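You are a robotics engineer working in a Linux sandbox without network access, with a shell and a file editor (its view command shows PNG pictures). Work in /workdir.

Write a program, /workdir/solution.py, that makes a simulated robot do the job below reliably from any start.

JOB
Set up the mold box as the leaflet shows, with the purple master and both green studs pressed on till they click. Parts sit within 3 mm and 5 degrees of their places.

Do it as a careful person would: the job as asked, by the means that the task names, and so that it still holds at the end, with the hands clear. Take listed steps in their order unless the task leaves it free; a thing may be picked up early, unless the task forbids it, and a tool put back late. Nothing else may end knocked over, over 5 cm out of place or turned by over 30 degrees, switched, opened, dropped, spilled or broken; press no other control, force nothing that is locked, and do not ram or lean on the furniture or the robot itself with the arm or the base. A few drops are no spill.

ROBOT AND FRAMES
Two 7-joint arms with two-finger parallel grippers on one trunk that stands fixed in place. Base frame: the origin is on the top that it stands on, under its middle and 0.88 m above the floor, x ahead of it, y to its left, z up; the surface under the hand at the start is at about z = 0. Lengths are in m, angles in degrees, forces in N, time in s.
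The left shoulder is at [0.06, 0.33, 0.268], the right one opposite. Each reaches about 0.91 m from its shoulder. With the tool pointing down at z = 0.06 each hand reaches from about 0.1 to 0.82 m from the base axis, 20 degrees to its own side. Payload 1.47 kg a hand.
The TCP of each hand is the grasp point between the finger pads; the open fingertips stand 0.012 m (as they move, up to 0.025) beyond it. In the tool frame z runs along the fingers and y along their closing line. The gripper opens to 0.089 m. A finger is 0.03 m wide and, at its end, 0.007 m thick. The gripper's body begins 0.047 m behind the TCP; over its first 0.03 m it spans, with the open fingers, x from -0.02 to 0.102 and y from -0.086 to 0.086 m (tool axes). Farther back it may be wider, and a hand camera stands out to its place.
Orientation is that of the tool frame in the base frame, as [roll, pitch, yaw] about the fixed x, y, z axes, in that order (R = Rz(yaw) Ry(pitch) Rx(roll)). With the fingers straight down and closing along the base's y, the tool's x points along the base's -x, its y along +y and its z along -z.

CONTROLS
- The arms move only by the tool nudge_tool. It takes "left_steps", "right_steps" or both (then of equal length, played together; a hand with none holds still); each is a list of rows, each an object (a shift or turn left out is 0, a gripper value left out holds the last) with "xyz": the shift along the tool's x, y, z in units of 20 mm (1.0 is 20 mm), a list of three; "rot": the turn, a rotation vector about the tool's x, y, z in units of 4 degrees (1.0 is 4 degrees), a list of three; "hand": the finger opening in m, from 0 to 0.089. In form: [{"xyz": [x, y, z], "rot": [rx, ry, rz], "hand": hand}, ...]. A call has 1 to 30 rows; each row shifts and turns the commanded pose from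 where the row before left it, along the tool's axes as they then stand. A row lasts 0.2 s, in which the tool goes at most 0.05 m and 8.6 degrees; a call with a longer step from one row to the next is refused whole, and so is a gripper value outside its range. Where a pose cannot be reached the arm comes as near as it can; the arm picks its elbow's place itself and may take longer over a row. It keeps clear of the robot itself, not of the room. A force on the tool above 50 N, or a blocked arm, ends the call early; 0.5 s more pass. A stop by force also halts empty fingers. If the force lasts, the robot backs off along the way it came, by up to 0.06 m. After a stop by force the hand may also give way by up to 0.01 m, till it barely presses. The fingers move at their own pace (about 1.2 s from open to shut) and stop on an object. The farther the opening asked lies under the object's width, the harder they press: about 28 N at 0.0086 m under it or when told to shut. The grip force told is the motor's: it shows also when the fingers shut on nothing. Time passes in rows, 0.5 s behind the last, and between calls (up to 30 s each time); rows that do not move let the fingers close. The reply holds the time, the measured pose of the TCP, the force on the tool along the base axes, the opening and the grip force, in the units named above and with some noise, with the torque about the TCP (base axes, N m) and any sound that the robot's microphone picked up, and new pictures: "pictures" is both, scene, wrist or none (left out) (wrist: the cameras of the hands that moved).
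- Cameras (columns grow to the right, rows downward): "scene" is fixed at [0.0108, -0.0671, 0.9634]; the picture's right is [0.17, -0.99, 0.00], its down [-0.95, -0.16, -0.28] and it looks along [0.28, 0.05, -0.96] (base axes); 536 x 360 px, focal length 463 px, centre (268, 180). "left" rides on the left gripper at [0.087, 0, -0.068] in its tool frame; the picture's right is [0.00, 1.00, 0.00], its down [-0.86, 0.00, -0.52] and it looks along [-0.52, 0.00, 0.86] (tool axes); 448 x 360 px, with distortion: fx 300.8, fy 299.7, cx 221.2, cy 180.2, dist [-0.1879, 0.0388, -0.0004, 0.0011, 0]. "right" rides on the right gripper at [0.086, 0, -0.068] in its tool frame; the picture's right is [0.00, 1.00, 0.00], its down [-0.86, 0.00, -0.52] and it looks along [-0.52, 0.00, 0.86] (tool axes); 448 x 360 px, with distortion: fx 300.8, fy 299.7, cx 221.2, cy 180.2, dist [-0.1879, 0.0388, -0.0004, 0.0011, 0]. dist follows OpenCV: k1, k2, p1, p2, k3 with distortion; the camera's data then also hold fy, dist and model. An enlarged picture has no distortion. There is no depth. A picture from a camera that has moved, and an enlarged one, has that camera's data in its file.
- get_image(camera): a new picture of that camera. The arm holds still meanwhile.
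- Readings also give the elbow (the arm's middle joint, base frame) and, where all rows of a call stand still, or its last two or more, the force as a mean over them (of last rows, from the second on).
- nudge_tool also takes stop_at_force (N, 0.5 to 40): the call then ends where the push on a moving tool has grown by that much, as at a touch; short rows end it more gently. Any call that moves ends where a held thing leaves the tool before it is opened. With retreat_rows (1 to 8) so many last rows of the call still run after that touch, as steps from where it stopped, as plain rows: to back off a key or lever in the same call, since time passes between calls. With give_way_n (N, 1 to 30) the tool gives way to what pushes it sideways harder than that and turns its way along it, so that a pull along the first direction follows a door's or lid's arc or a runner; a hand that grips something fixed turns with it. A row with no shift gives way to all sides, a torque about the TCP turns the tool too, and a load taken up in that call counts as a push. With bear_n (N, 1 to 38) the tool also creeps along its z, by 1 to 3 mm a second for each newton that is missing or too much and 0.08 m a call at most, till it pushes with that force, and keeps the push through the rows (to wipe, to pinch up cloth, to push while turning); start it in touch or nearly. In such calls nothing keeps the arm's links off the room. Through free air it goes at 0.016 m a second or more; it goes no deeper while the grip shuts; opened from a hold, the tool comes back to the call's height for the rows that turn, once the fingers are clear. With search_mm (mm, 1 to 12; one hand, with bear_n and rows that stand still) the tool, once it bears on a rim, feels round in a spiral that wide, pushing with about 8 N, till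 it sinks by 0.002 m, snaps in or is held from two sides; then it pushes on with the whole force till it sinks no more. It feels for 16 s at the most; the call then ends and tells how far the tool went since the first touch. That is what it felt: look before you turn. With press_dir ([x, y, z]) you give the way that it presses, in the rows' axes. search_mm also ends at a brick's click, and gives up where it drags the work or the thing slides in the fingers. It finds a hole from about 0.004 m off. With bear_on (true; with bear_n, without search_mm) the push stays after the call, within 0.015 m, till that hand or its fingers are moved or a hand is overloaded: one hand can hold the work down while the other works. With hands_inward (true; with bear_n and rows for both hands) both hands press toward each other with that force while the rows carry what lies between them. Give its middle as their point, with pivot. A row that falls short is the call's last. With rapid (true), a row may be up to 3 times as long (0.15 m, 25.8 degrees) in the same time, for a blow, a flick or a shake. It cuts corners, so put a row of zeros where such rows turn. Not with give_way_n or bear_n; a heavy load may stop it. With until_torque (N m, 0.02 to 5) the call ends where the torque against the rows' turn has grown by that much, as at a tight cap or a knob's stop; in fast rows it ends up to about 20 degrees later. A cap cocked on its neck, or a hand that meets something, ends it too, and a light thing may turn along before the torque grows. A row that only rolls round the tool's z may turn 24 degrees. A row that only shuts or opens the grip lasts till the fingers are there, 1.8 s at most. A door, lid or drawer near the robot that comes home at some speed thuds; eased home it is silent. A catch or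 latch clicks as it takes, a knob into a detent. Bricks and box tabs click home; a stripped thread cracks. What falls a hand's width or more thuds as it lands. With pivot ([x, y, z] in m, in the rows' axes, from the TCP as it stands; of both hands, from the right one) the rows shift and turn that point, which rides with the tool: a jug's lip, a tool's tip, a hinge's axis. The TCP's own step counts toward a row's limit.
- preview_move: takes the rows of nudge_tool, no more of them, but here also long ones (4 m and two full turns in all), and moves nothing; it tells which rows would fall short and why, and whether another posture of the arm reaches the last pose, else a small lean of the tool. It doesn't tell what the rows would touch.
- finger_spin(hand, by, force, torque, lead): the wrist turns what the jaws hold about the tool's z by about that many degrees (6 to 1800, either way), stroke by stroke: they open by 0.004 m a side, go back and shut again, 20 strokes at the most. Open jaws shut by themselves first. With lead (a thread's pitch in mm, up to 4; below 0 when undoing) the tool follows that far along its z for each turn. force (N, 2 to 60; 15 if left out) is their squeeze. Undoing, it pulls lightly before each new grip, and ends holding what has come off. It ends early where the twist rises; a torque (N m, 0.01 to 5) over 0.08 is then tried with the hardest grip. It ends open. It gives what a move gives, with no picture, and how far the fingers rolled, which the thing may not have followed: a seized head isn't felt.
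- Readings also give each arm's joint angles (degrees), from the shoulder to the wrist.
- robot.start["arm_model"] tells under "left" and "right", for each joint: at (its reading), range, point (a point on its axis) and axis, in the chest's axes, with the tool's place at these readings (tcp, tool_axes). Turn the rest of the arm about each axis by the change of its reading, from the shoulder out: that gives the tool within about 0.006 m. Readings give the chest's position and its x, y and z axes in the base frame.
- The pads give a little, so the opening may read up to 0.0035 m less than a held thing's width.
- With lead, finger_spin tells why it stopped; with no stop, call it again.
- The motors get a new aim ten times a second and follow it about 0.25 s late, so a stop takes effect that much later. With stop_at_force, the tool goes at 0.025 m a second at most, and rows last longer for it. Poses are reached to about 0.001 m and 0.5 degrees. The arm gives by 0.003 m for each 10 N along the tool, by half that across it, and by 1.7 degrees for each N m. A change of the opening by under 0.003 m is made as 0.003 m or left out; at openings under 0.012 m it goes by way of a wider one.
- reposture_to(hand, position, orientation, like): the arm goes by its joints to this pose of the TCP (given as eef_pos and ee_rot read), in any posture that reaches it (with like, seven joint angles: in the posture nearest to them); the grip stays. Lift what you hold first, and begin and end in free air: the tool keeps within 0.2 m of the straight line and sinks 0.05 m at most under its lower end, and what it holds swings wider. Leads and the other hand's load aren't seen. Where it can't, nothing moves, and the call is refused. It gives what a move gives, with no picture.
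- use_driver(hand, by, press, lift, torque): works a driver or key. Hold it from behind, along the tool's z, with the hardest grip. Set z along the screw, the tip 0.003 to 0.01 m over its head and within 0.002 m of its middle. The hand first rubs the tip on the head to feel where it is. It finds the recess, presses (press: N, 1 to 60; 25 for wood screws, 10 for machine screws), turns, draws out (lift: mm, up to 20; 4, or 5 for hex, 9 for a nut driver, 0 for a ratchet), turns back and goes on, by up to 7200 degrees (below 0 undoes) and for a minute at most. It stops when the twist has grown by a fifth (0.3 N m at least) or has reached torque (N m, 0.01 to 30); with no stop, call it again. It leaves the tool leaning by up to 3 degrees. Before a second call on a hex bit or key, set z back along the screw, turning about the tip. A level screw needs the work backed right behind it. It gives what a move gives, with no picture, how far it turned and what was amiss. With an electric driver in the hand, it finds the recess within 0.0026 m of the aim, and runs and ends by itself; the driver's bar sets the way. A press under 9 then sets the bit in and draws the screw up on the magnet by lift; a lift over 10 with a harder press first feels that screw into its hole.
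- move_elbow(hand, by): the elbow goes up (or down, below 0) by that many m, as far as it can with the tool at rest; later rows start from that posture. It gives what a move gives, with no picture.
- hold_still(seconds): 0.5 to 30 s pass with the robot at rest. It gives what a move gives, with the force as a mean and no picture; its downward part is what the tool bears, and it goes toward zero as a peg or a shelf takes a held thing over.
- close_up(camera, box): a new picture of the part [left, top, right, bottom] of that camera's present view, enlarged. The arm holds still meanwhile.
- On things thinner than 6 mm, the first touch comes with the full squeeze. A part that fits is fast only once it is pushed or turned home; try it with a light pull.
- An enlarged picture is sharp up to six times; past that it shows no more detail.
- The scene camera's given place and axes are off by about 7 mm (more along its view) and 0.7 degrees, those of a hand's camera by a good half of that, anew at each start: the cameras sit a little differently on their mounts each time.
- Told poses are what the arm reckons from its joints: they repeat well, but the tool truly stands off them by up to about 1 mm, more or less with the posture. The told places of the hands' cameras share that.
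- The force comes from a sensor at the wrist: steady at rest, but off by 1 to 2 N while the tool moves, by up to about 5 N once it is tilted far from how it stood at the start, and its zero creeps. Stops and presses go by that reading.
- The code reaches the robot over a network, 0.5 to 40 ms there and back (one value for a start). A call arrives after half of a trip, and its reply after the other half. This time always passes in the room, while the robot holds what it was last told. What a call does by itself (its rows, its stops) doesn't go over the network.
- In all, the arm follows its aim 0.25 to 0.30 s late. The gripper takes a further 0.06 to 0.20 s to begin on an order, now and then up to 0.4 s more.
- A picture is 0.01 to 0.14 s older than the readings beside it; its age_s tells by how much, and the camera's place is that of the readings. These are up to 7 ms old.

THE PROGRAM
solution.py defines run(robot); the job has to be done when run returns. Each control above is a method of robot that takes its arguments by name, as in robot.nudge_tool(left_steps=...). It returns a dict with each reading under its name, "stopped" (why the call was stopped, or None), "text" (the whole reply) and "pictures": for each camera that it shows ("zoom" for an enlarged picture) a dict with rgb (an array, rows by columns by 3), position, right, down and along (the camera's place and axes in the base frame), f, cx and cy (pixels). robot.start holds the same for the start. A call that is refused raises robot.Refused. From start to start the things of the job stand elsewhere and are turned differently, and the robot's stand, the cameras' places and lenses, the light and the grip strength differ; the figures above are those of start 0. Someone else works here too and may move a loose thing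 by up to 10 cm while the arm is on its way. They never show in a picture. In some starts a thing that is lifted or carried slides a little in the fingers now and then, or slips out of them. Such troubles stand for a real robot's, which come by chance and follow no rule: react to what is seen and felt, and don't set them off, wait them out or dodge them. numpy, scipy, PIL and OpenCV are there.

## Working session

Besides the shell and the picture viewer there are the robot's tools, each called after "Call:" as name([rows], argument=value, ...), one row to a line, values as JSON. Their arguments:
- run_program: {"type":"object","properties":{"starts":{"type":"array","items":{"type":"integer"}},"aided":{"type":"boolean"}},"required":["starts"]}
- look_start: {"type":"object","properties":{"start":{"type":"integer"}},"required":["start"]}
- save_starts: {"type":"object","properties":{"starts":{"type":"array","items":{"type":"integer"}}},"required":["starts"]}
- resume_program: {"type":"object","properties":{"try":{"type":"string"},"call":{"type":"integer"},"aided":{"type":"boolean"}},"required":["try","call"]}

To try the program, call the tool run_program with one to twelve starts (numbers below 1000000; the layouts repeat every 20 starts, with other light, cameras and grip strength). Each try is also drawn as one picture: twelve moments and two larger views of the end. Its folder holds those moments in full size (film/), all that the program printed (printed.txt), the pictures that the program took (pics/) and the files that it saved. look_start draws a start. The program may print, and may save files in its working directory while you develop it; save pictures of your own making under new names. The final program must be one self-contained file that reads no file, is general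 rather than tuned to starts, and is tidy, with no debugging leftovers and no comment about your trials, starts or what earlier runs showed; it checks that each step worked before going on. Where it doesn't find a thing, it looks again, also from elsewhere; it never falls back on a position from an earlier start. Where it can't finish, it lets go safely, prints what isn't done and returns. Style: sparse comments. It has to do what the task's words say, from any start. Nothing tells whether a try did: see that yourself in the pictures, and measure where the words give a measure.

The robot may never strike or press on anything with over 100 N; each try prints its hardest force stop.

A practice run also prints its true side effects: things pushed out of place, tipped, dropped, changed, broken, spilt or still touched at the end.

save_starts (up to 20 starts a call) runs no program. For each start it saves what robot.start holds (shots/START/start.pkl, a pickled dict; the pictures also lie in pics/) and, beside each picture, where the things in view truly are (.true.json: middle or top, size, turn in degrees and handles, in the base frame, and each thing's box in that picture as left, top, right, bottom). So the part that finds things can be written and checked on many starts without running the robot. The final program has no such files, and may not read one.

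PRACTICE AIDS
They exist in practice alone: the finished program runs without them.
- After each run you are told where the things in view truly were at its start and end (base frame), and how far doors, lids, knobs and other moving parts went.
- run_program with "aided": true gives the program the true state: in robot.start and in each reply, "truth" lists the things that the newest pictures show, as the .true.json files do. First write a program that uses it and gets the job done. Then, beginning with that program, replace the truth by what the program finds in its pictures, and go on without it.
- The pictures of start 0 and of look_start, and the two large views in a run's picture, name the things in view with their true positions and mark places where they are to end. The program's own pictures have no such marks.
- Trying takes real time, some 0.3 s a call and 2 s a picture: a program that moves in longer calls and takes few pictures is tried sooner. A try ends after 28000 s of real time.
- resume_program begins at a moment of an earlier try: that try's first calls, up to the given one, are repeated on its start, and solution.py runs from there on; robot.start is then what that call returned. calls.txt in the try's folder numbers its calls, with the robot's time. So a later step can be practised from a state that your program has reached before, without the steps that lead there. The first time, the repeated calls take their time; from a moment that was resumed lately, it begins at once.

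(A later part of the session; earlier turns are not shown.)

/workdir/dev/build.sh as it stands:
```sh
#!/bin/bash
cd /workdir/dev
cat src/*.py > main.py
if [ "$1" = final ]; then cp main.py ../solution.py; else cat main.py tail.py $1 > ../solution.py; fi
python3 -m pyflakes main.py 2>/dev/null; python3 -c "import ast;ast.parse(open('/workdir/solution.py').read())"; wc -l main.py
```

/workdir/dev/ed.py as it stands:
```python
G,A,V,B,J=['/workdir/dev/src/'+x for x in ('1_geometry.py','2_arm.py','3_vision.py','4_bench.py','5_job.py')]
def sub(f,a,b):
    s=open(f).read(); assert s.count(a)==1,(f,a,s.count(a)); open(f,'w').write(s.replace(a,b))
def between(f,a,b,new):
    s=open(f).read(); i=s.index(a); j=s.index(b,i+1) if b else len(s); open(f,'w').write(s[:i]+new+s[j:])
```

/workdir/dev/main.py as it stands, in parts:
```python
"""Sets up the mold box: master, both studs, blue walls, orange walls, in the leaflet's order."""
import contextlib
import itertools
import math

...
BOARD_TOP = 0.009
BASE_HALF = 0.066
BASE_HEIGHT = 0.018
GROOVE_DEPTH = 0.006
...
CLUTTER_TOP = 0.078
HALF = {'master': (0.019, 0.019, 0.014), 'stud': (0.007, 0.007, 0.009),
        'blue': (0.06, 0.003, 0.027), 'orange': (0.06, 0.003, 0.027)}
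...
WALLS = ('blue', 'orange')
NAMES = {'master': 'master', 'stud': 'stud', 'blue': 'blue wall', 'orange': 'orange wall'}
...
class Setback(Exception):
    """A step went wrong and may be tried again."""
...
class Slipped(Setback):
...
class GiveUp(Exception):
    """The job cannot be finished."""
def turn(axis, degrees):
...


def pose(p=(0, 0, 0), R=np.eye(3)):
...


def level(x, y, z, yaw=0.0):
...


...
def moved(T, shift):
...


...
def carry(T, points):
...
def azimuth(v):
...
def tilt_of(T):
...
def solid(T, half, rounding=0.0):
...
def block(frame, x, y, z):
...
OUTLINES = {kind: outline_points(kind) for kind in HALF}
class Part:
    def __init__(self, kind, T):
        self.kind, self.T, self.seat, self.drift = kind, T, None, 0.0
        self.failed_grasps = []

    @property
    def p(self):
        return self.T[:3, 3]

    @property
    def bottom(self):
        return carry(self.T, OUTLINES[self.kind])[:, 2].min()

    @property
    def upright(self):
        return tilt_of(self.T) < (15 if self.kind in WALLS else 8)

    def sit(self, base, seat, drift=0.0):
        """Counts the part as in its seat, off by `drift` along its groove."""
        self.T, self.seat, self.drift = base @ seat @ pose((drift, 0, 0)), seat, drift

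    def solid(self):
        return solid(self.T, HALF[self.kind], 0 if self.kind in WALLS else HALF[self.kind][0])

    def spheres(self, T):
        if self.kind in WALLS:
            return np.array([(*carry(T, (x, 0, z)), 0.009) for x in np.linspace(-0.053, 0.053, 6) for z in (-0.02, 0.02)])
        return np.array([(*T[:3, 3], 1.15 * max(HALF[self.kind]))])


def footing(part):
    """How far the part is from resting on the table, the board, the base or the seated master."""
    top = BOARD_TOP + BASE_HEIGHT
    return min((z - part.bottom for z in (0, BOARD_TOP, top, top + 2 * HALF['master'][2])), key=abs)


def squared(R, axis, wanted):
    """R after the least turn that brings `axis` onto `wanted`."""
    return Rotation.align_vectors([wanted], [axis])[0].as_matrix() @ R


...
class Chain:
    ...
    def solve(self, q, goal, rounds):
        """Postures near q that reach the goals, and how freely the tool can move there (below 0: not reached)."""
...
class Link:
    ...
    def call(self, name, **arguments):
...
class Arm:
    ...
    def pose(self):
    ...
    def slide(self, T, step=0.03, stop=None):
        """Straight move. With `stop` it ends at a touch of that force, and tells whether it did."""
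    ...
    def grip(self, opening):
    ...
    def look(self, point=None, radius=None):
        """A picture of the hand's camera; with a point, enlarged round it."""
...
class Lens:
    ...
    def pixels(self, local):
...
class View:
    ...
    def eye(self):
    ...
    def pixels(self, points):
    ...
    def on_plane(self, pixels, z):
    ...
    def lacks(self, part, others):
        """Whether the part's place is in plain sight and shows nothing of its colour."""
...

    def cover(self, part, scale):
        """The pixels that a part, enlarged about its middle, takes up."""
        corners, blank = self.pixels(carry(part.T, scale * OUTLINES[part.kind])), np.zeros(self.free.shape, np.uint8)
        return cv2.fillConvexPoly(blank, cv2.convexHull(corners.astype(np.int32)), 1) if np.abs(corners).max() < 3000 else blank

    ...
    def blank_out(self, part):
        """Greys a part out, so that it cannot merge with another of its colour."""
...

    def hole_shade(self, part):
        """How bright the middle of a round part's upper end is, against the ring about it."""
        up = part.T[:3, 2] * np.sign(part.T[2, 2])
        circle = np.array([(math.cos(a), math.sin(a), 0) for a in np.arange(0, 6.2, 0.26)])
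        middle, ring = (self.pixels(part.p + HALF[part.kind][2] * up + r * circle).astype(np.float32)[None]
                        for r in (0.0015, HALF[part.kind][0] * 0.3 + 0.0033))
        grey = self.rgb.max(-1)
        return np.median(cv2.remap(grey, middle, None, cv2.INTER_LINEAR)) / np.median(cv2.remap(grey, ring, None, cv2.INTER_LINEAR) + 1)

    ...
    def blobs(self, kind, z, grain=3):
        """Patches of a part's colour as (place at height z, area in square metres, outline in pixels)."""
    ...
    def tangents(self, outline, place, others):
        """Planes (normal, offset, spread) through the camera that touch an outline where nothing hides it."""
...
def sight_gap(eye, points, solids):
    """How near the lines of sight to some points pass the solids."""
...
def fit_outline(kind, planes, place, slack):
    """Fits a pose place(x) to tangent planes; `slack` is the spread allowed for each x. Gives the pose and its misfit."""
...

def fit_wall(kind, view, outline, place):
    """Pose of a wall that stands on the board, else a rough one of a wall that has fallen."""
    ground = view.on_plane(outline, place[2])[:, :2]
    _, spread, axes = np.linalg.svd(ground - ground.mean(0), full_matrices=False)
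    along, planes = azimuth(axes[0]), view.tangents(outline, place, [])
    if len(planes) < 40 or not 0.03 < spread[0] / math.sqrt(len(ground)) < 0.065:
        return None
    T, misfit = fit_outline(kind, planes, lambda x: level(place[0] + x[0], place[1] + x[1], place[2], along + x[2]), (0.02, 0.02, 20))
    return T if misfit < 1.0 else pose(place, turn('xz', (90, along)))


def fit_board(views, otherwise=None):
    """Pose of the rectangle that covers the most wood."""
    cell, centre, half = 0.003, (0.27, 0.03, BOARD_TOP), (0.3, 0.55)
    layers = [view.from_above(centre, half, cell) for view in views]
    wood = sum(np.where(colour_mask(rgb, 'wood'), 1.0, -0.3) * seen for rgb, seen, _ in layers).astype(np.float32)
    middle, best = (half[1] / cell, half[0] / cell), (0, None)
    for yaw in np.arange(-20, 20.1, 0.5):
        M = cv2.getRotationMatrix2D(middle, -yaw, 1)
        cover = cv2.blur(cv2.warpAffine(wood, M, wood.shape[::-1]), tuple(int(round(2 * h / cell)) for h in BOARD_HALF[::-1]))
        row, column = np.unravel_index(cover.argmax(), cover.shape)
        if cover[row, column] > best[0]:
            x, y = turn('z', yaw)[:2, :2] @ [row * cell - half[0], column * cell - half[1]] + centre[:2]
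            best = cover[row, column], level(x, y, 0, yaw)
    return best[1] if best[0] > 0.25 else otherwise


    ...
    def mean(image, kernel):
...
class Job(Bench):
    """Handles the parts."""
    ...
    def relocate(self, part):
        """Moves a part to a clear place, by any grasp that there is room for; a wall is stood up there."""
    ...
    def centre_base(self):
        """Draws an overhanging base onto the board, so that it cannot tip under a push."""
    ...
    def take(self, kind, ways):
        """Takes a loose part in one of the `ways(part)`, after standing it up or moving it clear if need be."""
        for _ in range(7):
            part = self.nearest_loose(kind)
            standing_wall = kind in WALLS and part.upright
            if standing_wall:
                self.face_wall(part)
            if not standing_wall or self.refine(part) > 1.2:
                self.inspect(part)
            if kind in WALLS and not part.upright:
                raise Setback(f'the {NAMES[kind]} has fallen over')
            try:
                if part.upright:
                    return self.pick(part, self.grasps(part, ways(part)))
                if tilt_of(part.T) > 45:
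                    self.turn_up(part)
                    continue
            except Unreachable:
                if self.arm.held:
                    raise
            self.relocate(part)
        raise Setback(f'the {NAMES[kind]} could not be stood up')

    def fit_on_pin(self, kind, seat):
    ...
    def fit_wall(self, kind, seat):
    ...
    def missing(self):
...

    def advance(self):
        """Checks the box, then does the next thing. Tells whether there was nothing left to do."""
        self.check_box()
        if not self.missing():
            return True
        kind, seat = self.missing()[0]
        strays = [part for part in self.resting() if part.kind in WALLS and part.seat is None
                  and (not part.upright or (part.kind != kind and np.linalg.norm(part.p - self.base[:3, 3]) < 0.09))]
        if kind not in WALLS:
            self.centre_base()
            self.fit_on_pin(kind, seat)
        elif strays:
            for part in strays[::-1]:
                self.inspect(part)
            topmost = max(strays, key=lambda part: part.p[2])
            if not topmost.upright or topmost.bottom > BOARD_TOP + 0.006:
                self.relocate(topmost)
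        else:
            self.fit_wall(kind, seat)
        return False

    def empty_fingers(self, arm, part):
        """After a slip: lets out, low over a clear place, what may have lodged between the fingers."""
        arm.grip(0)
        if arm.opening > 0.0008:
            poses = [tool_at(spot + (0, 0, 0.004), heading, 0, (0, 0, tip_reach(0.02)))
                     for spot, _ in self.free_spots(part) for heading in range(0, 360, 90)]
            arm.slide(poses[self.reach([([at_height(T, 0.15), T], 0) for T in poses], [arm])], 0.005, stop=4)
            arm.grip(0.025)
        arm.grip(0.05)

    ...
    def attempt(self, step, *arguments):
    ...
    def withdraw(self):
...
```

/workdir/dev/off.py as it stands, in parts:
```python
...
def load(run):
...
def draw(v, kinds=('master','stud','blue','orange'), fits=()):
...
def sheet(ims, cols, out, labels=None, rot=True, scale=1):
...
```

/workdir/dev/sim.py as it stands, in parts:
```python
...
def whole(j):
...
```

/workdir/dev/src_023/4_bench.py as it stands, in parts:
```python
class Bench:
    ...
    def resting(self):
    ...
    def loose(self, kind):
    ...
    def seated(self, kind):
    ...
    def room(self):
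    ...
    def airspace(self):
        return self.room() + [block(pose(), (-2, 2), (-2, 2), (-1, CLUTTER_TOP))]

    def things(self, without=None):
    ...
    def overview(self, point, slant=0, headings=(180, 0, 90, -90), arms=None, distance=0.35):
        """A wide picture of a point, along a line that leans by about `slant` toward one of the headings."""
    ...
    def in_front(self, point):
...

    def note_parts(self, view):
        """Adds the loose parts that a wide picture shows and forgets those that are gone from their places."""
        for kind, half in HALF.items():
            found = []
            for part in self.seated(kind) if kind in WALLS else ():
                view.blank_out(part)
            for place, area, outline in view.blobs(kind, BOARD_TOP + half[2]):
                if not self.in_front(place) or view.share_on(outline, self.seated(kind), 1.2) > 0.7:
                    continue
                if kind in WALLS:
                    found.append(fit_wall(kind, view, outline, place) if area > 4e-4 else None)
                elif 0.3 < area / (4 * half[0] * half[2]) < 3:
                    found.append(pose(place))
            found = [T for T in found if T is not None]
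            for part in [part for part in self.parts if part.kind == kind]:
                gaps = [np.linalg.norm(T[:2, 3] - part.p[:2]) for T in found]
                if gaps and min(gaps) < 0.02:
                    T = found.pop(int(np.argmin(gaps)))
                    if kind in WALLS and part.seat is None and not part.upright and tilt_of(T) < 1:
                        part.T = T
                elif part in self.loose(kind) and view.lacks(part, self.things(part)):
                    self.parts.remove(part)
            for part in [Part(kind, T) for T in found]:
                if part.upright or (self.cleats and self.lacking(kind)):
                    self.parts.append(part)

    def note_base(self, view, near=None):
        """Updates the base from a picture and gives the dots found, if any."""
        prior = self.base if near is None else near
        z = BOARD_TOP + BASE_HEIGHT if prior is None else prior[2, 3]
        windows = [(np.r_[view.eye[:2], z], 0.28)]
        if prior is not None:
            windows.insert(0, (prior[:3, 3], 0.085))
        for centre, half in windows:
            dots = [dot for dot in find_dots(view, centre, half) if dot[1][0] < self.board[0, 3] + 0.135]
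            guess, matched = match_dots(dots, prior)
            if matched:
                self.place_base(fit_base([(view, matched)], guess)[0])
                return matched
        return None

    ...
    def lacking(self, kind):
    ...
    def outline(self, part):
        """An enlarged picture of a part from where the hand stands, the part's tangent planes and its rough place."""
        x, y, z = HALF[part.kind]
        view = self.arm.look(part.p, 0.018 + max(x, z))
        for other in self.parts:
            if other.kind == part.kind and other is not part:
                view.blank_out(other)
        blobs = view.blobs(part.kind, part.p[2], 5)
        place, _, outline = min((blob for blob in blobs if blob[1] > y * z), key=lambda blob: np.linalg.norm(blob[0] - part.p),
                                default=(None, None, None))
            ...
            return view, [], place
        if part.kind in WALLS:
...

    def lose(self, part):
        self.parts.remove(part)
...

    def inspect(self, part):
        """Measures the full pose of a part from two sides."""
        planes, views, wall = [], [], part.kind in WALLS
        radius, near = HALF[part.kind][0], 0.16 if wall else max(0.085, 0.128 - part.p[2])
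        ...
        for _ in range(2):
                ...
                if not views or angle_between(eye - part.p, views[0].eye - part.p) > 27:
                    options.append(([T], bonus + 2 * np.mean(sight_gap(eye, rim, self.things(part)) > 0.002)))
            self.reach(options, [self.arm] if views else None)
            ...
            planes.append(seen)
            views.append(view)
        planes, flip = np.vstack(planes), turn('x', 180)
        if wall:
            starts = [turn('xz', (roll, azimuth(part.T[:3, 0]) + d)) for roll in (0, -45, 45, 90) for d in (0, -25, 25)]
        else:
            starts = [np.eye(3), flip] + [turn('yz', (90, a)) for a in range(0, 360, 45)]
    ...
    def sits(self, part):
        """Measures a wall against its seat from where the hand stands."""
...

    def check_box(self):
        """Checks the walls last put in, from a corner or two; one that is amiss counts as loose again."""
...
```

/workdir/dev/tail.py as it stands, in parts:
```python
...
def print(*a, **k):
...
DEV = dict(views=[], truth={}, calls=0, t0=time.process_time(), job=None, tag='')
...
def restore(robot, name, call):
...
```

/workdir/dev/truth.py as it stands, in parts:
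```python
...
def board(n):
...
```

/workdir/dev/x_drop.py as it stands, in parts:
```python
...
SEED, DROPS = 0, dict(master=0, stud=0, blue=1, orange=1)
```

```bash
cd /workdir/dev; ./build.sh final; cd ../runs; grep -n "SHOW drop orange" -A22 024_start41/log.txt | cut -c1-190 | head -50; echo; grep -n "SHOW drop orange" -A22 024_start55/log.txt | cut -c1-190 | head -50; cat ../dev/t2.py
```

```text
1619 main.py
96:SHOW drop orange [0.274 0.073 0.131] #309
97-Setback: the orange wall slipped out of the fingers
98-  refine 0.05 n30 blue [0.3106 0.1123 0.0483] tilt 0 az -92 | err [-2.4 -0.7  0.3] true [0.313, 0.113, 0.048] yaw -91 tilt 6
99-  seated False drift -0.8 [3] blue [0.3154 0.1122 0.0483] tilt 0 az -92 | err [ 2.4 -0.8  0.3] true [0.313, 0.113, 0.048] yaw -91 tilt 6
100-  refine 0.31 n48 blue [0.2353 0.1143 0.0483] tilt 0 az -92 | err [ 0.3 -1.7  0.3] true [0.235, 0.116, 0.048] yaw 89 tilt 0
101-  seated True drift -0.7 [3] blue [0.2354 0.1143 0.0483] tilt 0 az -92 | err [ 0.4 -1.7  0.3] true [0.235, 0.116, 0.048] yaw 89 tilt 0
102-  refine 0.30 n48 blue [0.3115 0.1115 0.0481] tilt 0 az -90 | err [-1.5 -1.5  0.1] true [0.313, 0.113, 0.048] yaw -91 tilt 6
103-  seated False drift -0.1 [3] blue [0.3156 0.1113 0.0481] tilt 0 az -92 | err [ 2.6 -1.7  0.1] true [0.313, 0.113, 0.048] yaw -91 tilt 6
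104-A blue wall does not sit right.
105-  refine 3.02 n48 blue [0.3202 0.1127 0.0481] tilt 0 az -82 | err [ 7.2 -0.3  0.1] true [0.313, 0.113, 0.048] yaw -91 tilt 6
106-Setback: that was no blue wall
107-  refine 0.34 n48 blue [0.2355 0.1136 0.0479] tilt 0 az -92 | err [ 0.5 -2.4 -0.1] true [0.235, 0.116, 0.048] yaw 89 tilt 0
108-  seated True drift -0.4 [3] blue [0.2352 0.1137 0.0479] tilt 0 az -92 | err [ 0.2 -2.3 -0.1] true [0.235, 0.116, 0.048] yaw 89 tilt 0
109-  refine 2.68 n48 blue [0.3095 0.1169 0.036 ] tilt 0 az -86 | err [ -3.5   3.9 -12. ] true [0.313, 0.113, 0.048] yaw -91 tilt 6
110-Setback: that was no blue wall
111-  refine 0.26 n48 blue [0.2355 0.114  0.0481] tilt 0 az -92 | err [ 0.5 -2.   0.1] true [0.235, 0.116, 0.048] yaw 89 tilt 0
112-  seated True drift -0.9 [3] blue [0.2353 0.114  0.0481] tilt 0 az -92 | err [ 0.3 -2.   0.1] true [0.235, 0.116, 0.048] yaw 89 tilt 0
113-  refine 2.66 n48 blue [0.3093 0.1174 0.036 ] tilt 0 az -87 | err [ -3.7   4.4 -12. ] true [0.313, 0.113, 0.048] yaw -91 tilt 6
114-Setback: that was no blue wall
115-  refine 0.31 n48 blue [0.2356 0.114  0.0482] tilt 0 az -91 | err [ 0.6 -2.   0.2] true [0.235, 0.116, 0.048] yaw 89 tilt 0
116-  seated True drift -0.7 [3] blue [0.2355 0.114  0.0482] tilt 0 az -92 | err [ 0.5 -2.   0.2] true [0.235, 0.116, 0.048] yaw 89 tilt 0
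117-  refine 2.56 n48 blue [0.3091 0.1172 0.036 ] tilt 0 az -87 | err [ -3.9   4.2 -12. ] true [0.313, 0.113, 0.048] yaw -91 tilt 6
118-Setback: that was no blue wall

116:SHOW drop orange [ 0.265 -0.067  0.137] #365
117-Setback: the orange wall slipped out of the fingers
118-  refine 2.86 n26 orange [ 0.2386 -0.1083  0.0476] tilt 0 az 170 | err [-0.4 -9.3 -0.4] true [0.239, -0.099, 0.048] yaw 1 tilt 0
119-  seated False drift 0.0 [2] orange [ 0.2393 -0.0986  0.0476] tilt 0 az -179 | err [ 0.3  0.4 -0.4] true [0.239, -0.099, 0.048] yaw 1 tilt 0
120-  refine inf n48 orange [ 0.2394 -0.0983  0.0476] tilt 0 az -179 | err [ 0.4  0.7 -0.4] true [0.239, -0.099, 0.048] yaw 1 tilt 0
121-  seated False drift 0.0 [2] orange [ 0.2394 -0.0983  0.0476] tilt 0 az -179 | err [ 0.4  0.7 -0.4] true [0.239, -0.099, 0.048] yaw 1 tilt 0
122-A orange wall does not sit right.
123-  refine 0.20 n48 blue [ 0.2786 -0.0574  0.0477] tilt 0 az -90 | err [-0.4  0.6 -0.3] true [0.279, -0.058, 0.048] yaw -90 tilt 0
124-  seated True drift -0.4 [2] blue [ 0.2789 -0.0574  0.0477] tilt 0 az -89 | err [-0.1  0.6 -0.3] true [0.279, -0.058, 0.048] yaw -90 tilt 0
125-  refine 0.25 n45 blue [ 0.199  -0.0587  0.0477] tilt 0 az -89 | err [ 0.   0.3 -0.3] true [0.199, -0.059, 0.048] yaw -89 tilt 0
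126-  seated True drift -0.4 [2] blue [ 0.1989 -0.0587  0.0477] tilt 0 az -89 | err [-0.1  0.3 -0.3] true [0.199, -0.059, 0.048] yaw -89 tilt 0
127-  refine 2.46 n26 orange [ 0.2384 -0.1085  0.0476] tilt 0 az 170 | err [-0.6 -9.5 -0.4] true [0.239, -0.099, 0.048] yaw 1 tilt 0
128-Setback: that was no orange wall
129-  refine 0.27 n48 blue [ 0.2787 -0.0573  0.0474] tilt 0 az -89 | err [-0.3  0.7 -0.6] true [0.279, -0.058, 0.048] yaw -90 tilt 0
130-  seated True drift -0.4 [2] blue [ 0.2789 -0.0573  0.0474] tilt 0 az -89 | err [-0.1  0.7 -0.6] true [0.279, -0.058, 0.048] yaw -90 tilt 0
131-  refine 0.14 n45 blue [ 0.1991 -0.0587  0.0474] tilt 0 az -89 | err [ 0.1  0.3 -0.6] true [0.199, -0.059, 0.048] yaw -89 tilt 0
132-  seated True drift -0.2 [2] blue [ 0.1989 -0.0587  0.0474] tilt 0 az -89 | err [-0.1  0.3 -0.6] true [0.199, -0.059, 0.048] yaw -89 tilt 0
133-Not done, as no loose orange wall was found. Not in place: orange wall, orange wall.
134-END calls 508 views 114 cpu 33
from off import *
import sys
run,name,lo,hi=sys.argv[1],sys.argv[2],int(sys.argv[3]),int(sys.argv[4])
for v in load(run):
    if lo<=v.d['call']<=hi:
        print(v.d['call'],v.d['side'],v.d['tag'][-2:],[(t['centre'],t['yaw'],t['tilt']) for t in v.d['truth'] if t['name'].startswith(name)])
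```

```bash
cd /workdir/dev; cat > t13.py <<'E'
from off import *
import sys
ims,lab=[],[]
for run,lo,hi in (('024_start41',310,350),('024_start55',366,410)):
    vs=[v for v in load(run) if lo<=v.d['call']<=hi][:6]
    for v in vs:
        ims.append(draw(v,('orange',))); lab.append('%s %d %s'%(run[-2:],v.d['call'],v.d['tag'][-2]))
    print([(t['centre'],t['yaw'],t['tilt']) for t in vs[0].d['truth'] if 'wall' in t['name'] or 'base' in t['name']])
sheet(ims,4,'/workdir/v/a.png',lab,scale=0.9)
E
python3 t13.py
```

```text
[([0.275, 0.113, 0.022], -92.0, 0), ([0.313, 0.113, 0.048], -91.0, 6), ([0.274, 0.073, 0.075], 1.0, 0), ([0.235, 0.116, 0.048], 89.0, 0), ([0.267, -0.142, 0.036], -2.0, 0)]
[([0.239, -0.059, 0.022], 91.0, 0), ([0.279, -0.058, 0.048], -90.0, 0), ([0.239, -0.099, 0.048], 1.0, 0), ([0.199, -0.059, 0.048], -89.0, 0), ([0.262, -0.08, 0.078], -4.0, 90)]
```

View /workdir/v/a.png

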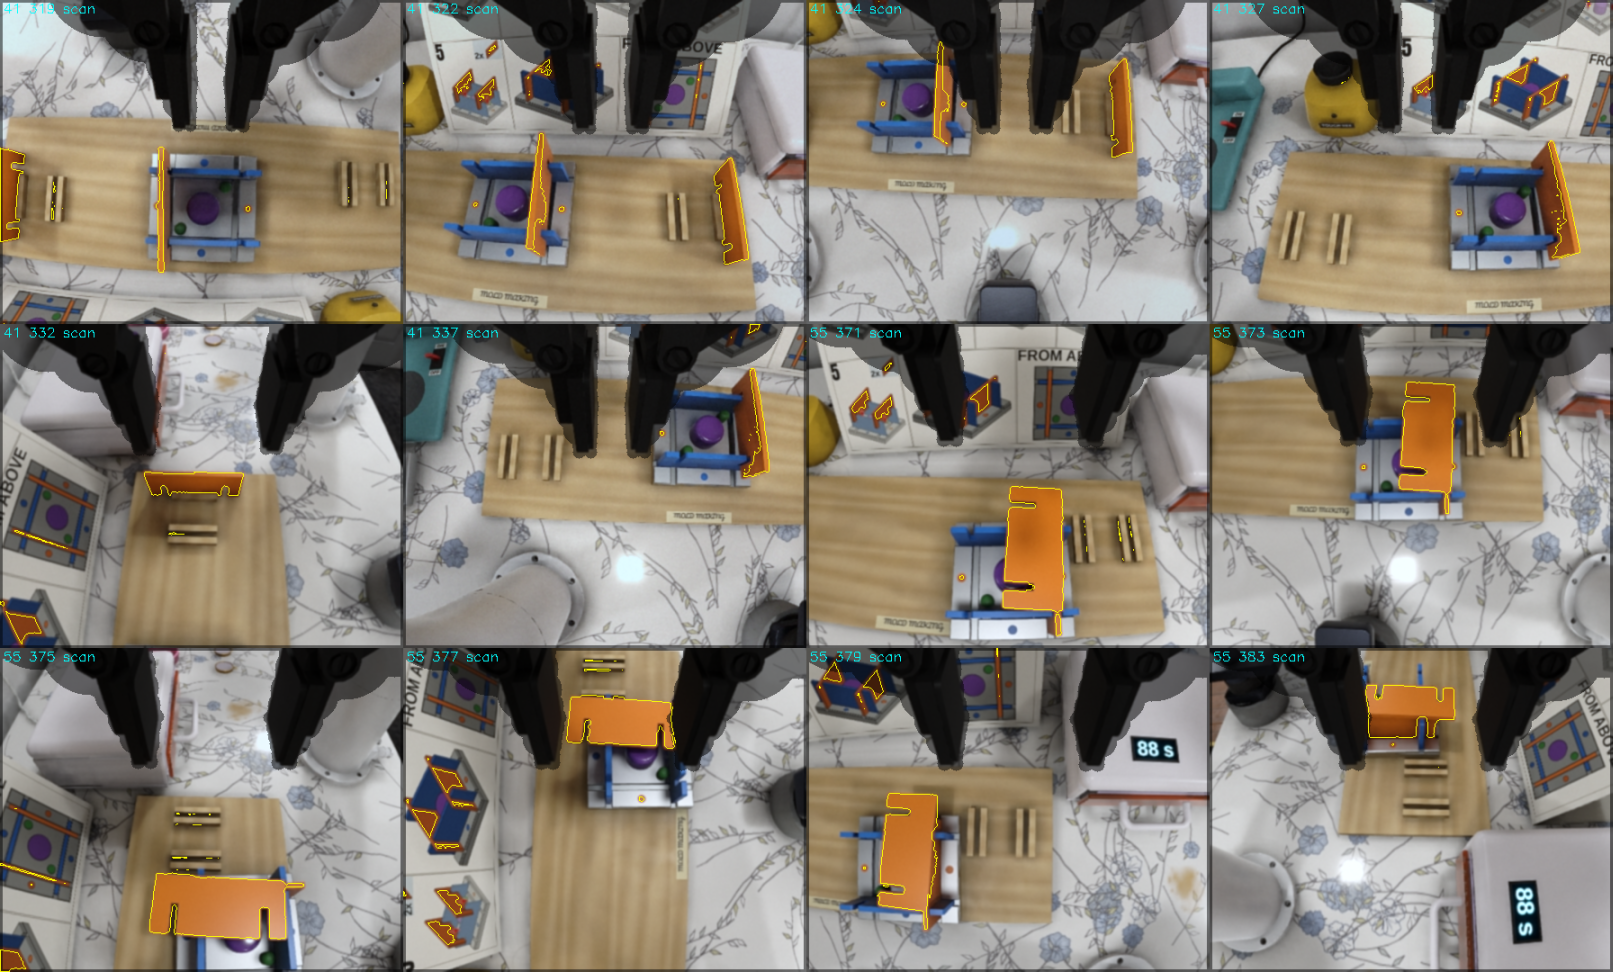

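```bash
cd /workdir/dev; cat > t14.py <<'E'
from off import *
import sys
for run,lo,hi in (('024_start41',310,370),('024_start55',366,410)):
    for v in [v for v in load(run) if lo<=v.d['call']<=hi][:12]:
        parts=[]
        for k,T,seat in v.d['parts']:
            p=Part(k,T); p.seat=seat; parts.append(p)
        print(run,v.d['call'],v.d['tag'][-3:],[(p.kind[0],p.p.round(3).tolist(),round(tilt_of(p.T)),p.seat is not None) for p in parts if p.kind=='orange'])
        for p in parts:
            if p.kind=='orange' and p.seat is not None: v.blank_out(p)
        for place,area,outline in v.blobs('orange',0.036):
            if area>2e-4 and place[0]<0.38:
                T=fit_wall('orange',v,outline,place)
                print('    ',place.round(3),'%.1f cm2'%(area*1e4),len(v.tangents(outline,place,[])),None if T is None else round(tilt_of(T)))
E
python3 t14.py
```

```text
024_start41 319 ['search', 'scan', 'overview'] [('o', [0.267, -0.141, 0.036], 0, False)]
     [ 0.264 -0.138  0.036] 26.2 cm2 21 None
     [0.278 0.062 0.036] 12.2 cm2 48 90
024_start41 322 ['search', 'scan', 'overview'] [('o', [0.267, -0.141, 0.036], 0, False)]
     [0.284 0.086 0.036] 17.8 cm2 48 90
     [ 0.263 -0.144  0.036] 30.2 cm2 48 0
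024_start41 324 ['search', 'scan', 'overview'] [('o', [0.267, -0.141, 0.036], 0, False)]
     [0.282 0.086 0.036] 15.9 cm2 25 None
     [ 0.265 -0.144  0.036] 28.2 cm2 48 0
024_start41 327 ['search', 'scan', 'overview'] [('o', [0.267, -0.141, 0.036], 0, False)]
     [0.275 0.041 0.036] 27.8 cm2 48 90
024_start41 332 ['search', 'scan', 'overview'] [('o', [0.267, -0.141, 0.036], 0, False)]
     [ 0.267 -0.143  0.036] 35.3 cm2 48 0
024_start41 337 ['search', 'scan', 'overview'] [('o', [0.267, -0.141, 0.036], 0, False)]
     [0.278 0.041 0.036] 26.7 cm2 48 90
024_start41 341 ['search', 'scan', 'overview'] [('o', [0.267, -0.141, 0.036], 0, False)]
     [0.277 0.101 0.036] 46.9 cm2 48 90
     [ 0.268 -0.143  0.036] 9.4 cm2 48 0
024_start41 345 ['search', 'scan', 'overview'] [('o', [0.267, -0.141, 0.036], 0, False)]
     [0.279 0.121 0.036] 55.8 cm2 23 None
     [ 0.268 -0.14   0.036] 31.5 cm2 48 0
024_start41 351 ['search', 'scan', 'overview'] [('o', [0.267, -0.141, 0.036], 0, False)]
024_start41 354 ['search', 'scan', 'overview'] [('o', [0.267, -0.141, 0.036], 0, False)]
024_start41 360 ['search', 'scan', 'overview'] [('o', [0.267, -0.141, 0.036], 0, False)]
     [ 0.244 -0.14   0.036] 11.9 cm2 30 None
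024_start41 367 ['search', 'scan', 'overview'] [('o', [0.267, -0.141, 0.036], 0, False)]
     [ 0.267 -0.131  0.036] 16.2 cm2 10 None
     [0.276 0.003 0.036] 47.9 cm2 26 None
024_start55 371 ['search', 'scan', 'overview'] [('o', [0.239, -0.098, 0.047], 0, True)]
     [ 0.268 -0.083  0.036] 82.1 cm2 36 None
024_start55 373 ['search', 'scan', 'overview'] [('o', [0.24, -0.098, 0.047], 0, True)]
     [ 0.275 -0.08   0.036] 77.2 cm2 37 None
024_start55 375 ['search', 'scan', 'overview'] [('o', [0.239, -0.098, 0.048], 0, True)]
     [ 0.263 -0.085  0.036] 80.0 cm2 38 None
024_start55 377 ['search', 'scan', 'overview'] [('o', [0.239, -0.098, 0.048], 0, True)]
     [ 0.283 -0.11   0.036] 44.0 cm2 33 None
     [ 0.26  -0.077  0.036] 11.6 cm2 28 None
024_start55 379 ['search', 'scan', 'overview'] [('o', [0.24, -0.098, 0.047], 0, True)]
     [ 0.263 -0.063  0.036] 72.9 cm2 36 None
024_start55 383 ['search', 'scan', 'overview'] [('o', [0.239, -0.099, 0.047], 0, True)]
     [ 0.266 -0.037  0.036] 54.9 cm2 34 None
024_start55 386 ['search', 'scan', 'overview'] [('o', [0.239, -0.098, 0.047], 0, True)]
     [ 0.272 -0.05   0.036] 54.2 cm2 25 None
024_start55 391 ['search', 'scan', 'overview'] [('o', [0.238, -0.099, 0.049], 0, True)]
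     [ 0.335 -0.102  0.036] 2.7 cm2 24 None
024_start55 393 ['search', 'scan', 'overview'] [('o', [0.239, -0.099, 0.048], 0, True)]
     [ 0.337 -0.102  0.036] 2.6 cm2 25 None
024_start55 395 ['search', 'scan', 'overview'] [('o', [0.24, -0.1, 0.047], 0, True)]
024_start55 398 ['search', 'scan', 'overview'] [('o', [0.24, -0.1, 0.047], 0, True)]
024_start55 400 ['search', 'scan', 'overview'] [('o', [0.24, -0.1, 0.047], 0, True)]
     [ 0.273 -0.19   0.036] 2.0 cm2 0 None
```

```bash
cd /workdir/dev; cat > e.py <<'E'
from ed import *
sub(G,"import contextlib\n","import contextlib\nimport copy\n")
sub(G,'''    def sit(self, base''','''    @property
    def astray(self):
        """Whether a wall is neither in its seat nor standing on the board."""
        return self.seat is None and not (self.upright and self.bottom < BOARD_TOP + 0.006)

    def sit(self, base''')
between(G,"def footing(part):","def squared(",'''def footing(part):
    """How far the part is from resting on the table, the board, the base or what is seated on that."""
    top = BOARD_TOP + BASE_HEIGHT
    higher = np.array([0, 1, 2]) * HALF['blue'][2] - GROOVE_DEPTH if part.kind in WALLS else []
    return min(np.r_[0, BOARD_TOP, top + np.r_[0, 2 * HALF['master'][2], higher]] - part.bottom, key=abs)


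''')
between(V,"    def cover(self","    def hole_shade(",'''    def cover(self, parts, scale):
        """The pixels that some parts, enlarged about their middles, take up."""
        cover = np.zeros(self.free.shape, np.uint8)
        for part in parts:
            corners = self.pixels(carry(part.T, scale * OUTLINES[part.kind]))
            if np.abs(corners).max() < 3000:
                cv2.fillConvexPoly(cover, cv2.convexHull(corners.astype(np.int32)), 1)
        return cover

    def share_on(self, outline, parts, scale):
        """The share of an outline that lies on some parts."""
        u, v = outline.astype(int).T
        return np.mean(cv2.dilate(self.cover(parts, scale), np.ones((11, 11)))[v, u] > 0)

    def without(self, parts):
        """This view with some parts greyed out, so that they cannot merge with another of their colour."""
        view, cover = copy.copy(self), self.cover(parts, 1.12)
        view.rgb = np.where(cover[..., None], np.float32(128), self.rgb)
        view.free = self.free & (cv2.dilate(cover, np.ones((7, 7))) == 0)
        return view

''')
between(V,"def fit_wall(kind","def fit_board(",'''def long_axis(view, outline, z):
    """The direction and the length of an outline that is laid onto a level plane."""
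    ground = view.on_plane(outline, z)[:, :2]
    axis = np.linalg.svd(ground - ground.mean(0), full_matrices=False)[2][0]
    return azimuth(axis), np.ptp(ground @ axis)


def crossing_point(eyes, places):
    """The point nearest to the lines of sight from some eyes through some places."""
    across = [np.eye(3) - np.outer(ray, ray) / (ray @ ray) for ray in np.subtract(places, eyes)]
    return np.linalg.solve(sum(across), sum(A @ eye for A, eye in zip(across, eyes)))


''')
between(B,"    def note_parts(","    def note_base(",'''    def guess_wall(self, kind, view, outline, place):
        """Pose of a wall that stands on the board, else a rough one of a wall that has gone astray."""
        planes, (along, length) = view.tangents(outline, place, []), long_axis(view, outline, place[2])
        if self.cleats and np.abs(carry(np.linalg.inv(self.base), place)[:2]).max() < BASE_HALF + 0.002:
            if len(planes) < 20 or view.share_on(outline, [part for part in self.loose(kind) if part.upright], 1.2) > 0.7:
                return None
            return pose(view.on_plane(view.pixels(place), 0.06)[0], turn('xz', (90, along)))
        if len(planes) < 40 or not 0.085 < length < 0.2:
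            return None
        T, misfit = fit_outline(kind, planes, lambda x: level(*(place + (*x[:2], 0)), along + x[2]), (0.02, 0.02, 20))
        return T if misfit < 1.0 else pose(place, turn('xz', (90, along)))

    def note_parts(self, whole):
        """Adds the loose parts that a wide picture shows and forgets those that are gone from their places."""
        for kind, half in HALF.items():
            found, view = [], whole.without(self.seated(kind) if kind in WALLS else [])
            for place, area, outline in view.blobs(kind, BOARD_TOP + half[2]):
                if not self.in_front(place) or view.share_on(outline, self.seated(kind), 1.2) > 0.7:
                    continue
                if kind in WALLS:
                    found.append(self.guess_wall(kind, view, outline, place) if area > 4e-4 else None)
                elif 0.3 < area / (4 * half[0] * half[2]) < 3:
                    found.append(pose(place))
            found = [Part(kind, T) for T in found if T is not None]
            for part in self.loose(kind) + ([] if kind in WALLS else self.seated(kind)):
                astray = kind in WALLS and part.astray
                near = [new for new in found if np.linalg.norm(new.p[:2] - part.p[:2]) < (0.06 if astray and new.astray else 0.02)]
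                if near:
                    new = min(near, key=lambda new: np.linalg.norm(new.p - part.p))
                    found.remove(new)
                    if astray and not new.astray:
                        part.T = new.T
                elif part.seat is None and view.lacks(part, self.things(part)):
                    self.parts.remove(part)
            for new in found:
                if new.upright or (self.cleats and self.lacking(kind)):
                    self.parts.append(new)

''')
between(B,"        view = self.arm.look(part.p, 0.018","    def lose(",'''        rough = part.kind in WALLS and part.astray
        alike = [other for other in self.resting() if other.kind == part.kind and other is not part]
        view = self.arm.look(part.p, max(x, z) + (0.04 if rough else 0.018)).without(alike)
        blobs = view.blobs(part.kind, part.p[2], 5)
        place, _, outline = min((blob for blob in blobs if blob[1] > y * z), key=lambda blob: np.linalg.norm(blob[0] - part.p),
                                default=(None, None, None))
        if place is None or np.linalg.norm(place - part.p) > (0.06 if part.kind in WALLS else 0.012 + 0.5 * x):
            return view, [], place
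        if part.kind in WALLS:
            # Other things and the sheen cut a wall's patch into pieces.
            outline = np.vstack([outline] + [piece for spot, area, piece in blobs
                                             if area > 2e-5 and view.share_on(piece, [part], 1) > 0.9
                                             or rough and area > 2e-4 and np.linalg.norm(spot - part.p) < 0.07 and self.in_front(spot)])
            if rough:
                place = view.on_plane(cv2.minAreaRect(outline)[0], part.p[2])[0]
        return view, view.tangents(outline, place, self.things(part)), place

''')
sub(B,"planes, views, wall = [], [], part.kind in WALLS","planes, views, places, wall = [], [], [], part.kind in WALLS")
sub(B,"                    options.append(([T], bonus + 2 * np.mean(sight_gap(eye, rim, self.things(part)) > 0.002)))",
"""                    variety = self.arm.random.random() * bool(self.doubts)
                    options.append(([T], bonus + variety + 2 * np.mean(sight_gap(eye, rim, self.things(part)) > 0.002)))""")
sub(B,"""            views.append(view)
""","""            views.append(view)
            places.append(place)
""")
sub(B,"""        if wall:
            starts = [""","""        if wall:
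            part.T = pose(crossing_point([view.eye for view in views], places), part.T[:3, :3])
            starts = [""")
between(B,"    def check_box(self):",None,'''    def box_is_sound(self):
        """Checks the walls last put in, from a corner or two; one that is amiss counts as loose again."""
        suspects = self.seated('orange') or self.seated('blue')
        for corner in (45, 135):
            if suspects:
                heading = azimuth(self.base[:3, 0]) + corner
                self.note_base(self.overview(self.base[:3, 3] + (0, 0, 0.02), 20, (heading, heading + 180), distance=0.26))
                suspects = [part for part in suspects if not self.sits(part)]
        for part in suspects:
            print(f'One {NAMES[part.kind]} does not sit right.')
            part.seat = None
        return not suspects


''')
between(J,"    def advance(self):","    def empty_fingers(",'''    def advance(self):
        """Does the next thing. Tells whether there was nothing left to do."""
        kind, seat = (self.missing() + [(None, None)])[0]
        strays = [part for part in self.resting() if part.kind in WALLS and part.astray]
        if kind in ('master', 'stud'):
            self.centre_base()
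            self.fit_on_pin(kind, seat)
        elif kind and strays:
            topmost = max(strays, key=lambda part: part.p[2])
            self.inspect(topmost)
            if topmost.astray:
                self.relocate(topmost)
        elif self.box_is_sound():
            if kind is None:
                return True
            self.fit_wall(kind, seat)
        return False

''')
sub(J,'''            if kind in WALLS and not part.upright:
                raise Setback(f'the {NAMES[kind]} has fallen over')''','''            if kind in WALLS and part.astray:
                raise Setback(f'the {NAMES[kind]} does not stand on the board')''')
sub(B,'''        return self.room() + [block(pose(), (-2, 2), (-2, 2), (-1, CLUTTER_TOP))]''','''        high = [part.solid() for part in self.resting() if part.kind in WALLS and part.astray]
        return self.room() + high + [block(pose(), (-2, 2), (-2, 2), (-1, CLUTTER_TOP))]''')
E
python3 e.py; ./build.sh; tail -5 src/4_bench.py | cat -A | tail -4
cat > t14.py <<'E'
from off import *
import glob
# old spread against new length on every wall blob of the surveys
rows=[]
for d in sorted(glob.glob('/workdir/runs/023*')):
    for v in load(d.split('/')[-1]):
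        if v.d['tag'][-2]!='scan': continue
        for k in WALLS:
            for place,area,outline in v.blobs(k,0.036):
                if area>4e-4 and place[0]<0.4 and len(v.tangents(outline,place,[]))>=40:
                    g=v.on_plane(outline,0.036)[:,:2]; s=np.linalg.svd(g-g.mean(0),full_matrices=False)[1][0]/np.sqrt(len(g))
                    real=min([np.linalg.norm(place[:2]-t['centre'][:2]) for t in v.d['truth'] if t['name'].startswith(k)]+[1])<0.02
                    rows.append((real,s,long_axis(v,outline,0.036)[1]))
r=np.array(rows)
for real in (1,0):
    q=r[r[:,0]==real]; print(real,len(q),np.percentile(q[:,1],[0,2,50,98,100]),np.percentile(q[:,2],[0,2,50,98,100]))
print('disagree',r[((r[:,1]>0.03)&(r[:,1]<0.065))!=((r[:,2]>0.085)&(r[:,2]<0.2))])
E
python3 t14.py
```

```text
1647 main.py
            part.seat = None$
        return not suspects$
$
$
1 81 [0.0271 0.0336 0.0395 0.0412 0.0418] [0.0926 0.1129 0.1296 0.1341 0.1348]
0 7 [0.0101 0.0101 0.0203 0.03   0.0303] [0.0316 0.0322 0.0617 0.1023 0.1034]
disagree [[0.     0.0279 0.0949]
 [1.     0.0271 0.0926]
 [0.     0.0259 0.0869]]
```

```bash
cd /workdir/dev; sed -i 's/not 0.085 < length < 0.2/not 0.1 < length < 0.2/' src/4_bench.py
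for r in 023_start20 023_start22 023_start28 023_start33; do echo $r; grep STEP ../runs/$r/log.txt | tail -7 | tr '\n' ';'; echo; done; tail -3 ../runs/023_start20/calls.txt; sed -n 1,3p ../runs/023_start20/calls.txt; grep END ../runs/023_start20/log.txt
cat > x_res.py <<'E'

def _drop(arm):
    kind = arm.held.kind
    print('SHOW drop', kind, (arm.pose @ arm.in_hand)[:3, 3].round(3), '#%d' % DEV['calls'])
    arm.link.call('nudge_tool', **{arm.side + '_steps': [{'hand': min(0.089, arm.opening + 0.012)}, {}, {}]})
    arm.grip(0)
    part, arm.held = arm.held, None
    raise Slipped(arm, part)
_hob = Job.hover_over_base
def hob(self, *a, **k):
    path = _hob(self, *a, **k)
    arm = self.arm
    if arm.held and DROPS and DROPS[0][0] == arm.held.kind and DROPS[0][1] <= len(self.seated(arm.held.kind)):
        _, _, dx, dy, dz, yaw = DROPS.pop(0)
        T = moved(arm.aim, (dx / 1000, dy / 1000, dz / 1000)) @ level(0, 0, 0, yaw)
        arm.slide(T, 0.01)
        _drop(arm)
    return path
Job.hover_over_base = hob
def _run(robot):
    job = restore(robot, NAME, CALL)
    try:
        if not any(job.attempt(job.advance) for _ in range(40)):
            raise GiveUp('the parts do not stay in their places')
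        print('The mold box is set up.')
    except GiveUp as reason:
        print(f"Not done, as {reason}.")
    finally:
        job.withdraw()
E
```

```text
023_start20
STEP #81 advance ['stud'] t=130 cpu=5;STEP #153 advance ['stud'] t=236 cpu=12;STEP #198 advance ['blue'] t=293 cpu=15;STEP #221 advance ['blue'] t=323 cpu=15;STEP #255 advance ['orange'] t=374 cpu=17;STEP #287 advance ['orange'] t=416 cpu=18;STEP #318 advance [] t=458 cpu=18;
023_start22
STEP #114 advance ['stud'] t=173 cpu=9;STEP #159 advance ['stud'] t=228 cpu=11;STEP #206 advance ['blue'] t=289 cpu=14;STEP #232 advance ['blue'] t=328 cpu=15;STEP #260 advance ['orange'] t=364 cpu=16;STEP #292 advance ['orange'] t=404 cpu=16;STEP #320 advance [] t=440 cpu=17;
023_start28
STEP #102 advance ['stud'] t=162 cpu=8;STEP #170 advance ['stud'] t=261 cpu=14;STEP #219 advance ['blue'] t=326 cpu=17;STEP #242 advance ['blue'] t=355 cpu=17;STEP #276 advance ['orange'] t=402 cpu=19;STEP #306 advance ['orange'] t=440 cpu=19;STEP #335 advance [] t=477 cpu=20;
023_start33
STEP #92 advance ['stud'] t=138 cpu=5;STEP #140 advance ['stud'] t=202 cpu=8;STEP #193 advance ['blue'] t=276 cpu=11;STEP #221 advance ['blue'] t=314 cpu=12;STEP #251 advance ['orange'] t=352 cpu=13;STEP #283 advance ['orange'] t=393 cpu=14;STEP #313 advance [] t=431 cpu=15;
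323 461.0 s close_up
324 463.4 s reposture_to
325 465.7 s reposture_to
1 3.0 s reposture_to
2 5.9 s reposture_to
3 5.9 s get_image
END calls 325 views 60 cpu 19
```

```bash
cd /workdir/dev; cat > mk.sh <<'E'
#!/bin/bash
# mk.sh NAME CALL "DROPS"
cd /workdir/dev; (cat x_res.py; echo "NAME, CALL, DROPS = '$1', $2, $3") > x_tmp.py; ./build.sh x_tmp.py
E
chmod +x mk.sh; ./mk.sh 023_start20 255 "[('orange',0,5,0,0,0),('orange',0,10,-12,0,15),('orange',1,20,20,5,0),('orange',1,0,-10,0,30)]"
```

```text
1647 main.py
```

Call:
resume_program(try="023_start20", call=255, aided=true)

```text
start 20: the program ran to its end; ended at 590 s after 151 calls; force stops 0; side effects: none; picture: runs/025_start20/film.png
truly, at the start (base frame, m): grooved base middle [0.288, 0.028, 0.022], turned -92.0 degrees; blue wall middle [0.261, 0.284, 0.036], turned -2.0 degrees; orange wall middle [0.281, -0.166, 0.036], turned -2.0 degrees; blue wall middle [0.259, 0.224, 0.036], turned -2.0 degrees; orange wall middle [0.279, -0.226, 0.036], turned -2.0 degrees; paperweight master middle [0.179, -0.002, 0.023], turned -149.0 degrees; locating stud middle [0.21, 0.152, 0.016], turned 177.0 degrees; locating stud middle [0.341, -0.079, 0.016], turned -3.0 degrees; paint shaker rubber cup middle [0.453, 0.23, 0.082], slid to -0.0 (shut 0.0, open 0.004); paint shaker middle [0.453, 0.23, 0.035], turned -90.0 degrees; mold box leaflet middle [0.495, -0.06, 0.133], turned -90.0 degrees; ultraviolet lamp middle [0.418, -0.42, 0.048], turned -90.0 degrees; paint shaker cord middle [0.627, 0.167, 0.062]; ultraviolet lamp start button middle [0.368, -0.485, 0.1], slid to -0.0 (shut 0.0, open 0.003); ultraviolet lamp tray middle [0.375, -0.42, 0.019], slid to 0.0 (shut 0.0, open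 0.13); mold making board middle [0.273, 0.029, 0.01], turned -92.0 degrees
truly, at the end (base frame, m): grooved base middle [0.288, 0.028, 0.022], turned -92.0 degrees; blue wall middle [0.374, 0.026, 0.017], turned -91.0 degrees; orange wall middle [0.288, -0.092, 0.036], turned 0.0 degrees; blue wall middle [0.248, 0.031, 0.048], turned 88.0 degrees; orange wall middle [0.279, -0.226, 0.036], turned -2.0 degrees; paperweight master middle [0.288, 0.028, 0.041], turned -149.0 degrees; locating stud middle [0.313, 0.002, 0.036], turned -69.0 degrees; locating stud middle [0.264, 0.055, 0.036], turned -90.0 degrees; ink bottle middle [0.568, -0.35, 0.578], turned -110.0 degrees; ink bottle middle [0.569, -0.304, 0.578], turned -58.0 degrees; ink bottle middle [0.565, -0.397, 0.578], turned -108.0 degrees; ink bottle middle [0.567, -0.252, 0.578], turned -100.0 degrees; ink bottle middle [0.567, -0.445, 0.578], turned -112.0 degrees; ink bottle middle [0.566, -0.493, 0.578], turned -91.0 degrees; resin stirrer head middle [0.396, 0.45, 0.299], slid to 0.0 (shut 0.0, open 0.11)
truly, parts that move: paint shaker rubber cup slides from 0 (shut) to 4 (open) mm: -0 at the start, -0 to -0 on the way, -0 at the end; ultraviolet lamp start button slides from 0 (shut) to 3 (open) mm: -0 at the start, -0 to -0 on the way, -0 at the end; ultraviolet lamp tray slides from 0 (shut) to 130 (open) mm: 0 at the start, 0 to 0 on the way, 0 at the end; resin stirrer paddle turns from 0 (shut) to 360 (open) degrees: 0 at the start, 0 to 0 on the way, 0 at the end; resin stirrer power switch turns from 0 (shut) to 40 (open) degrees: -0 at the start, -0 to -0 on the way, -0 at the end; resin bench first stack first drawer slides from 0 (shut) to 380 (open) mm: 0 at the start, 0 to 0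 on the way, 0 at the end; resin stirrer head slides from 0 (shut) to 110 (open) mm: 0 at the start, 0 to 0 on the way, 0 at the end
SHOW drop orange [ 0.292 -0.011  0.127] #277
Not done, as too many setbacks.
END calls 406 views 46 cpu 18
```

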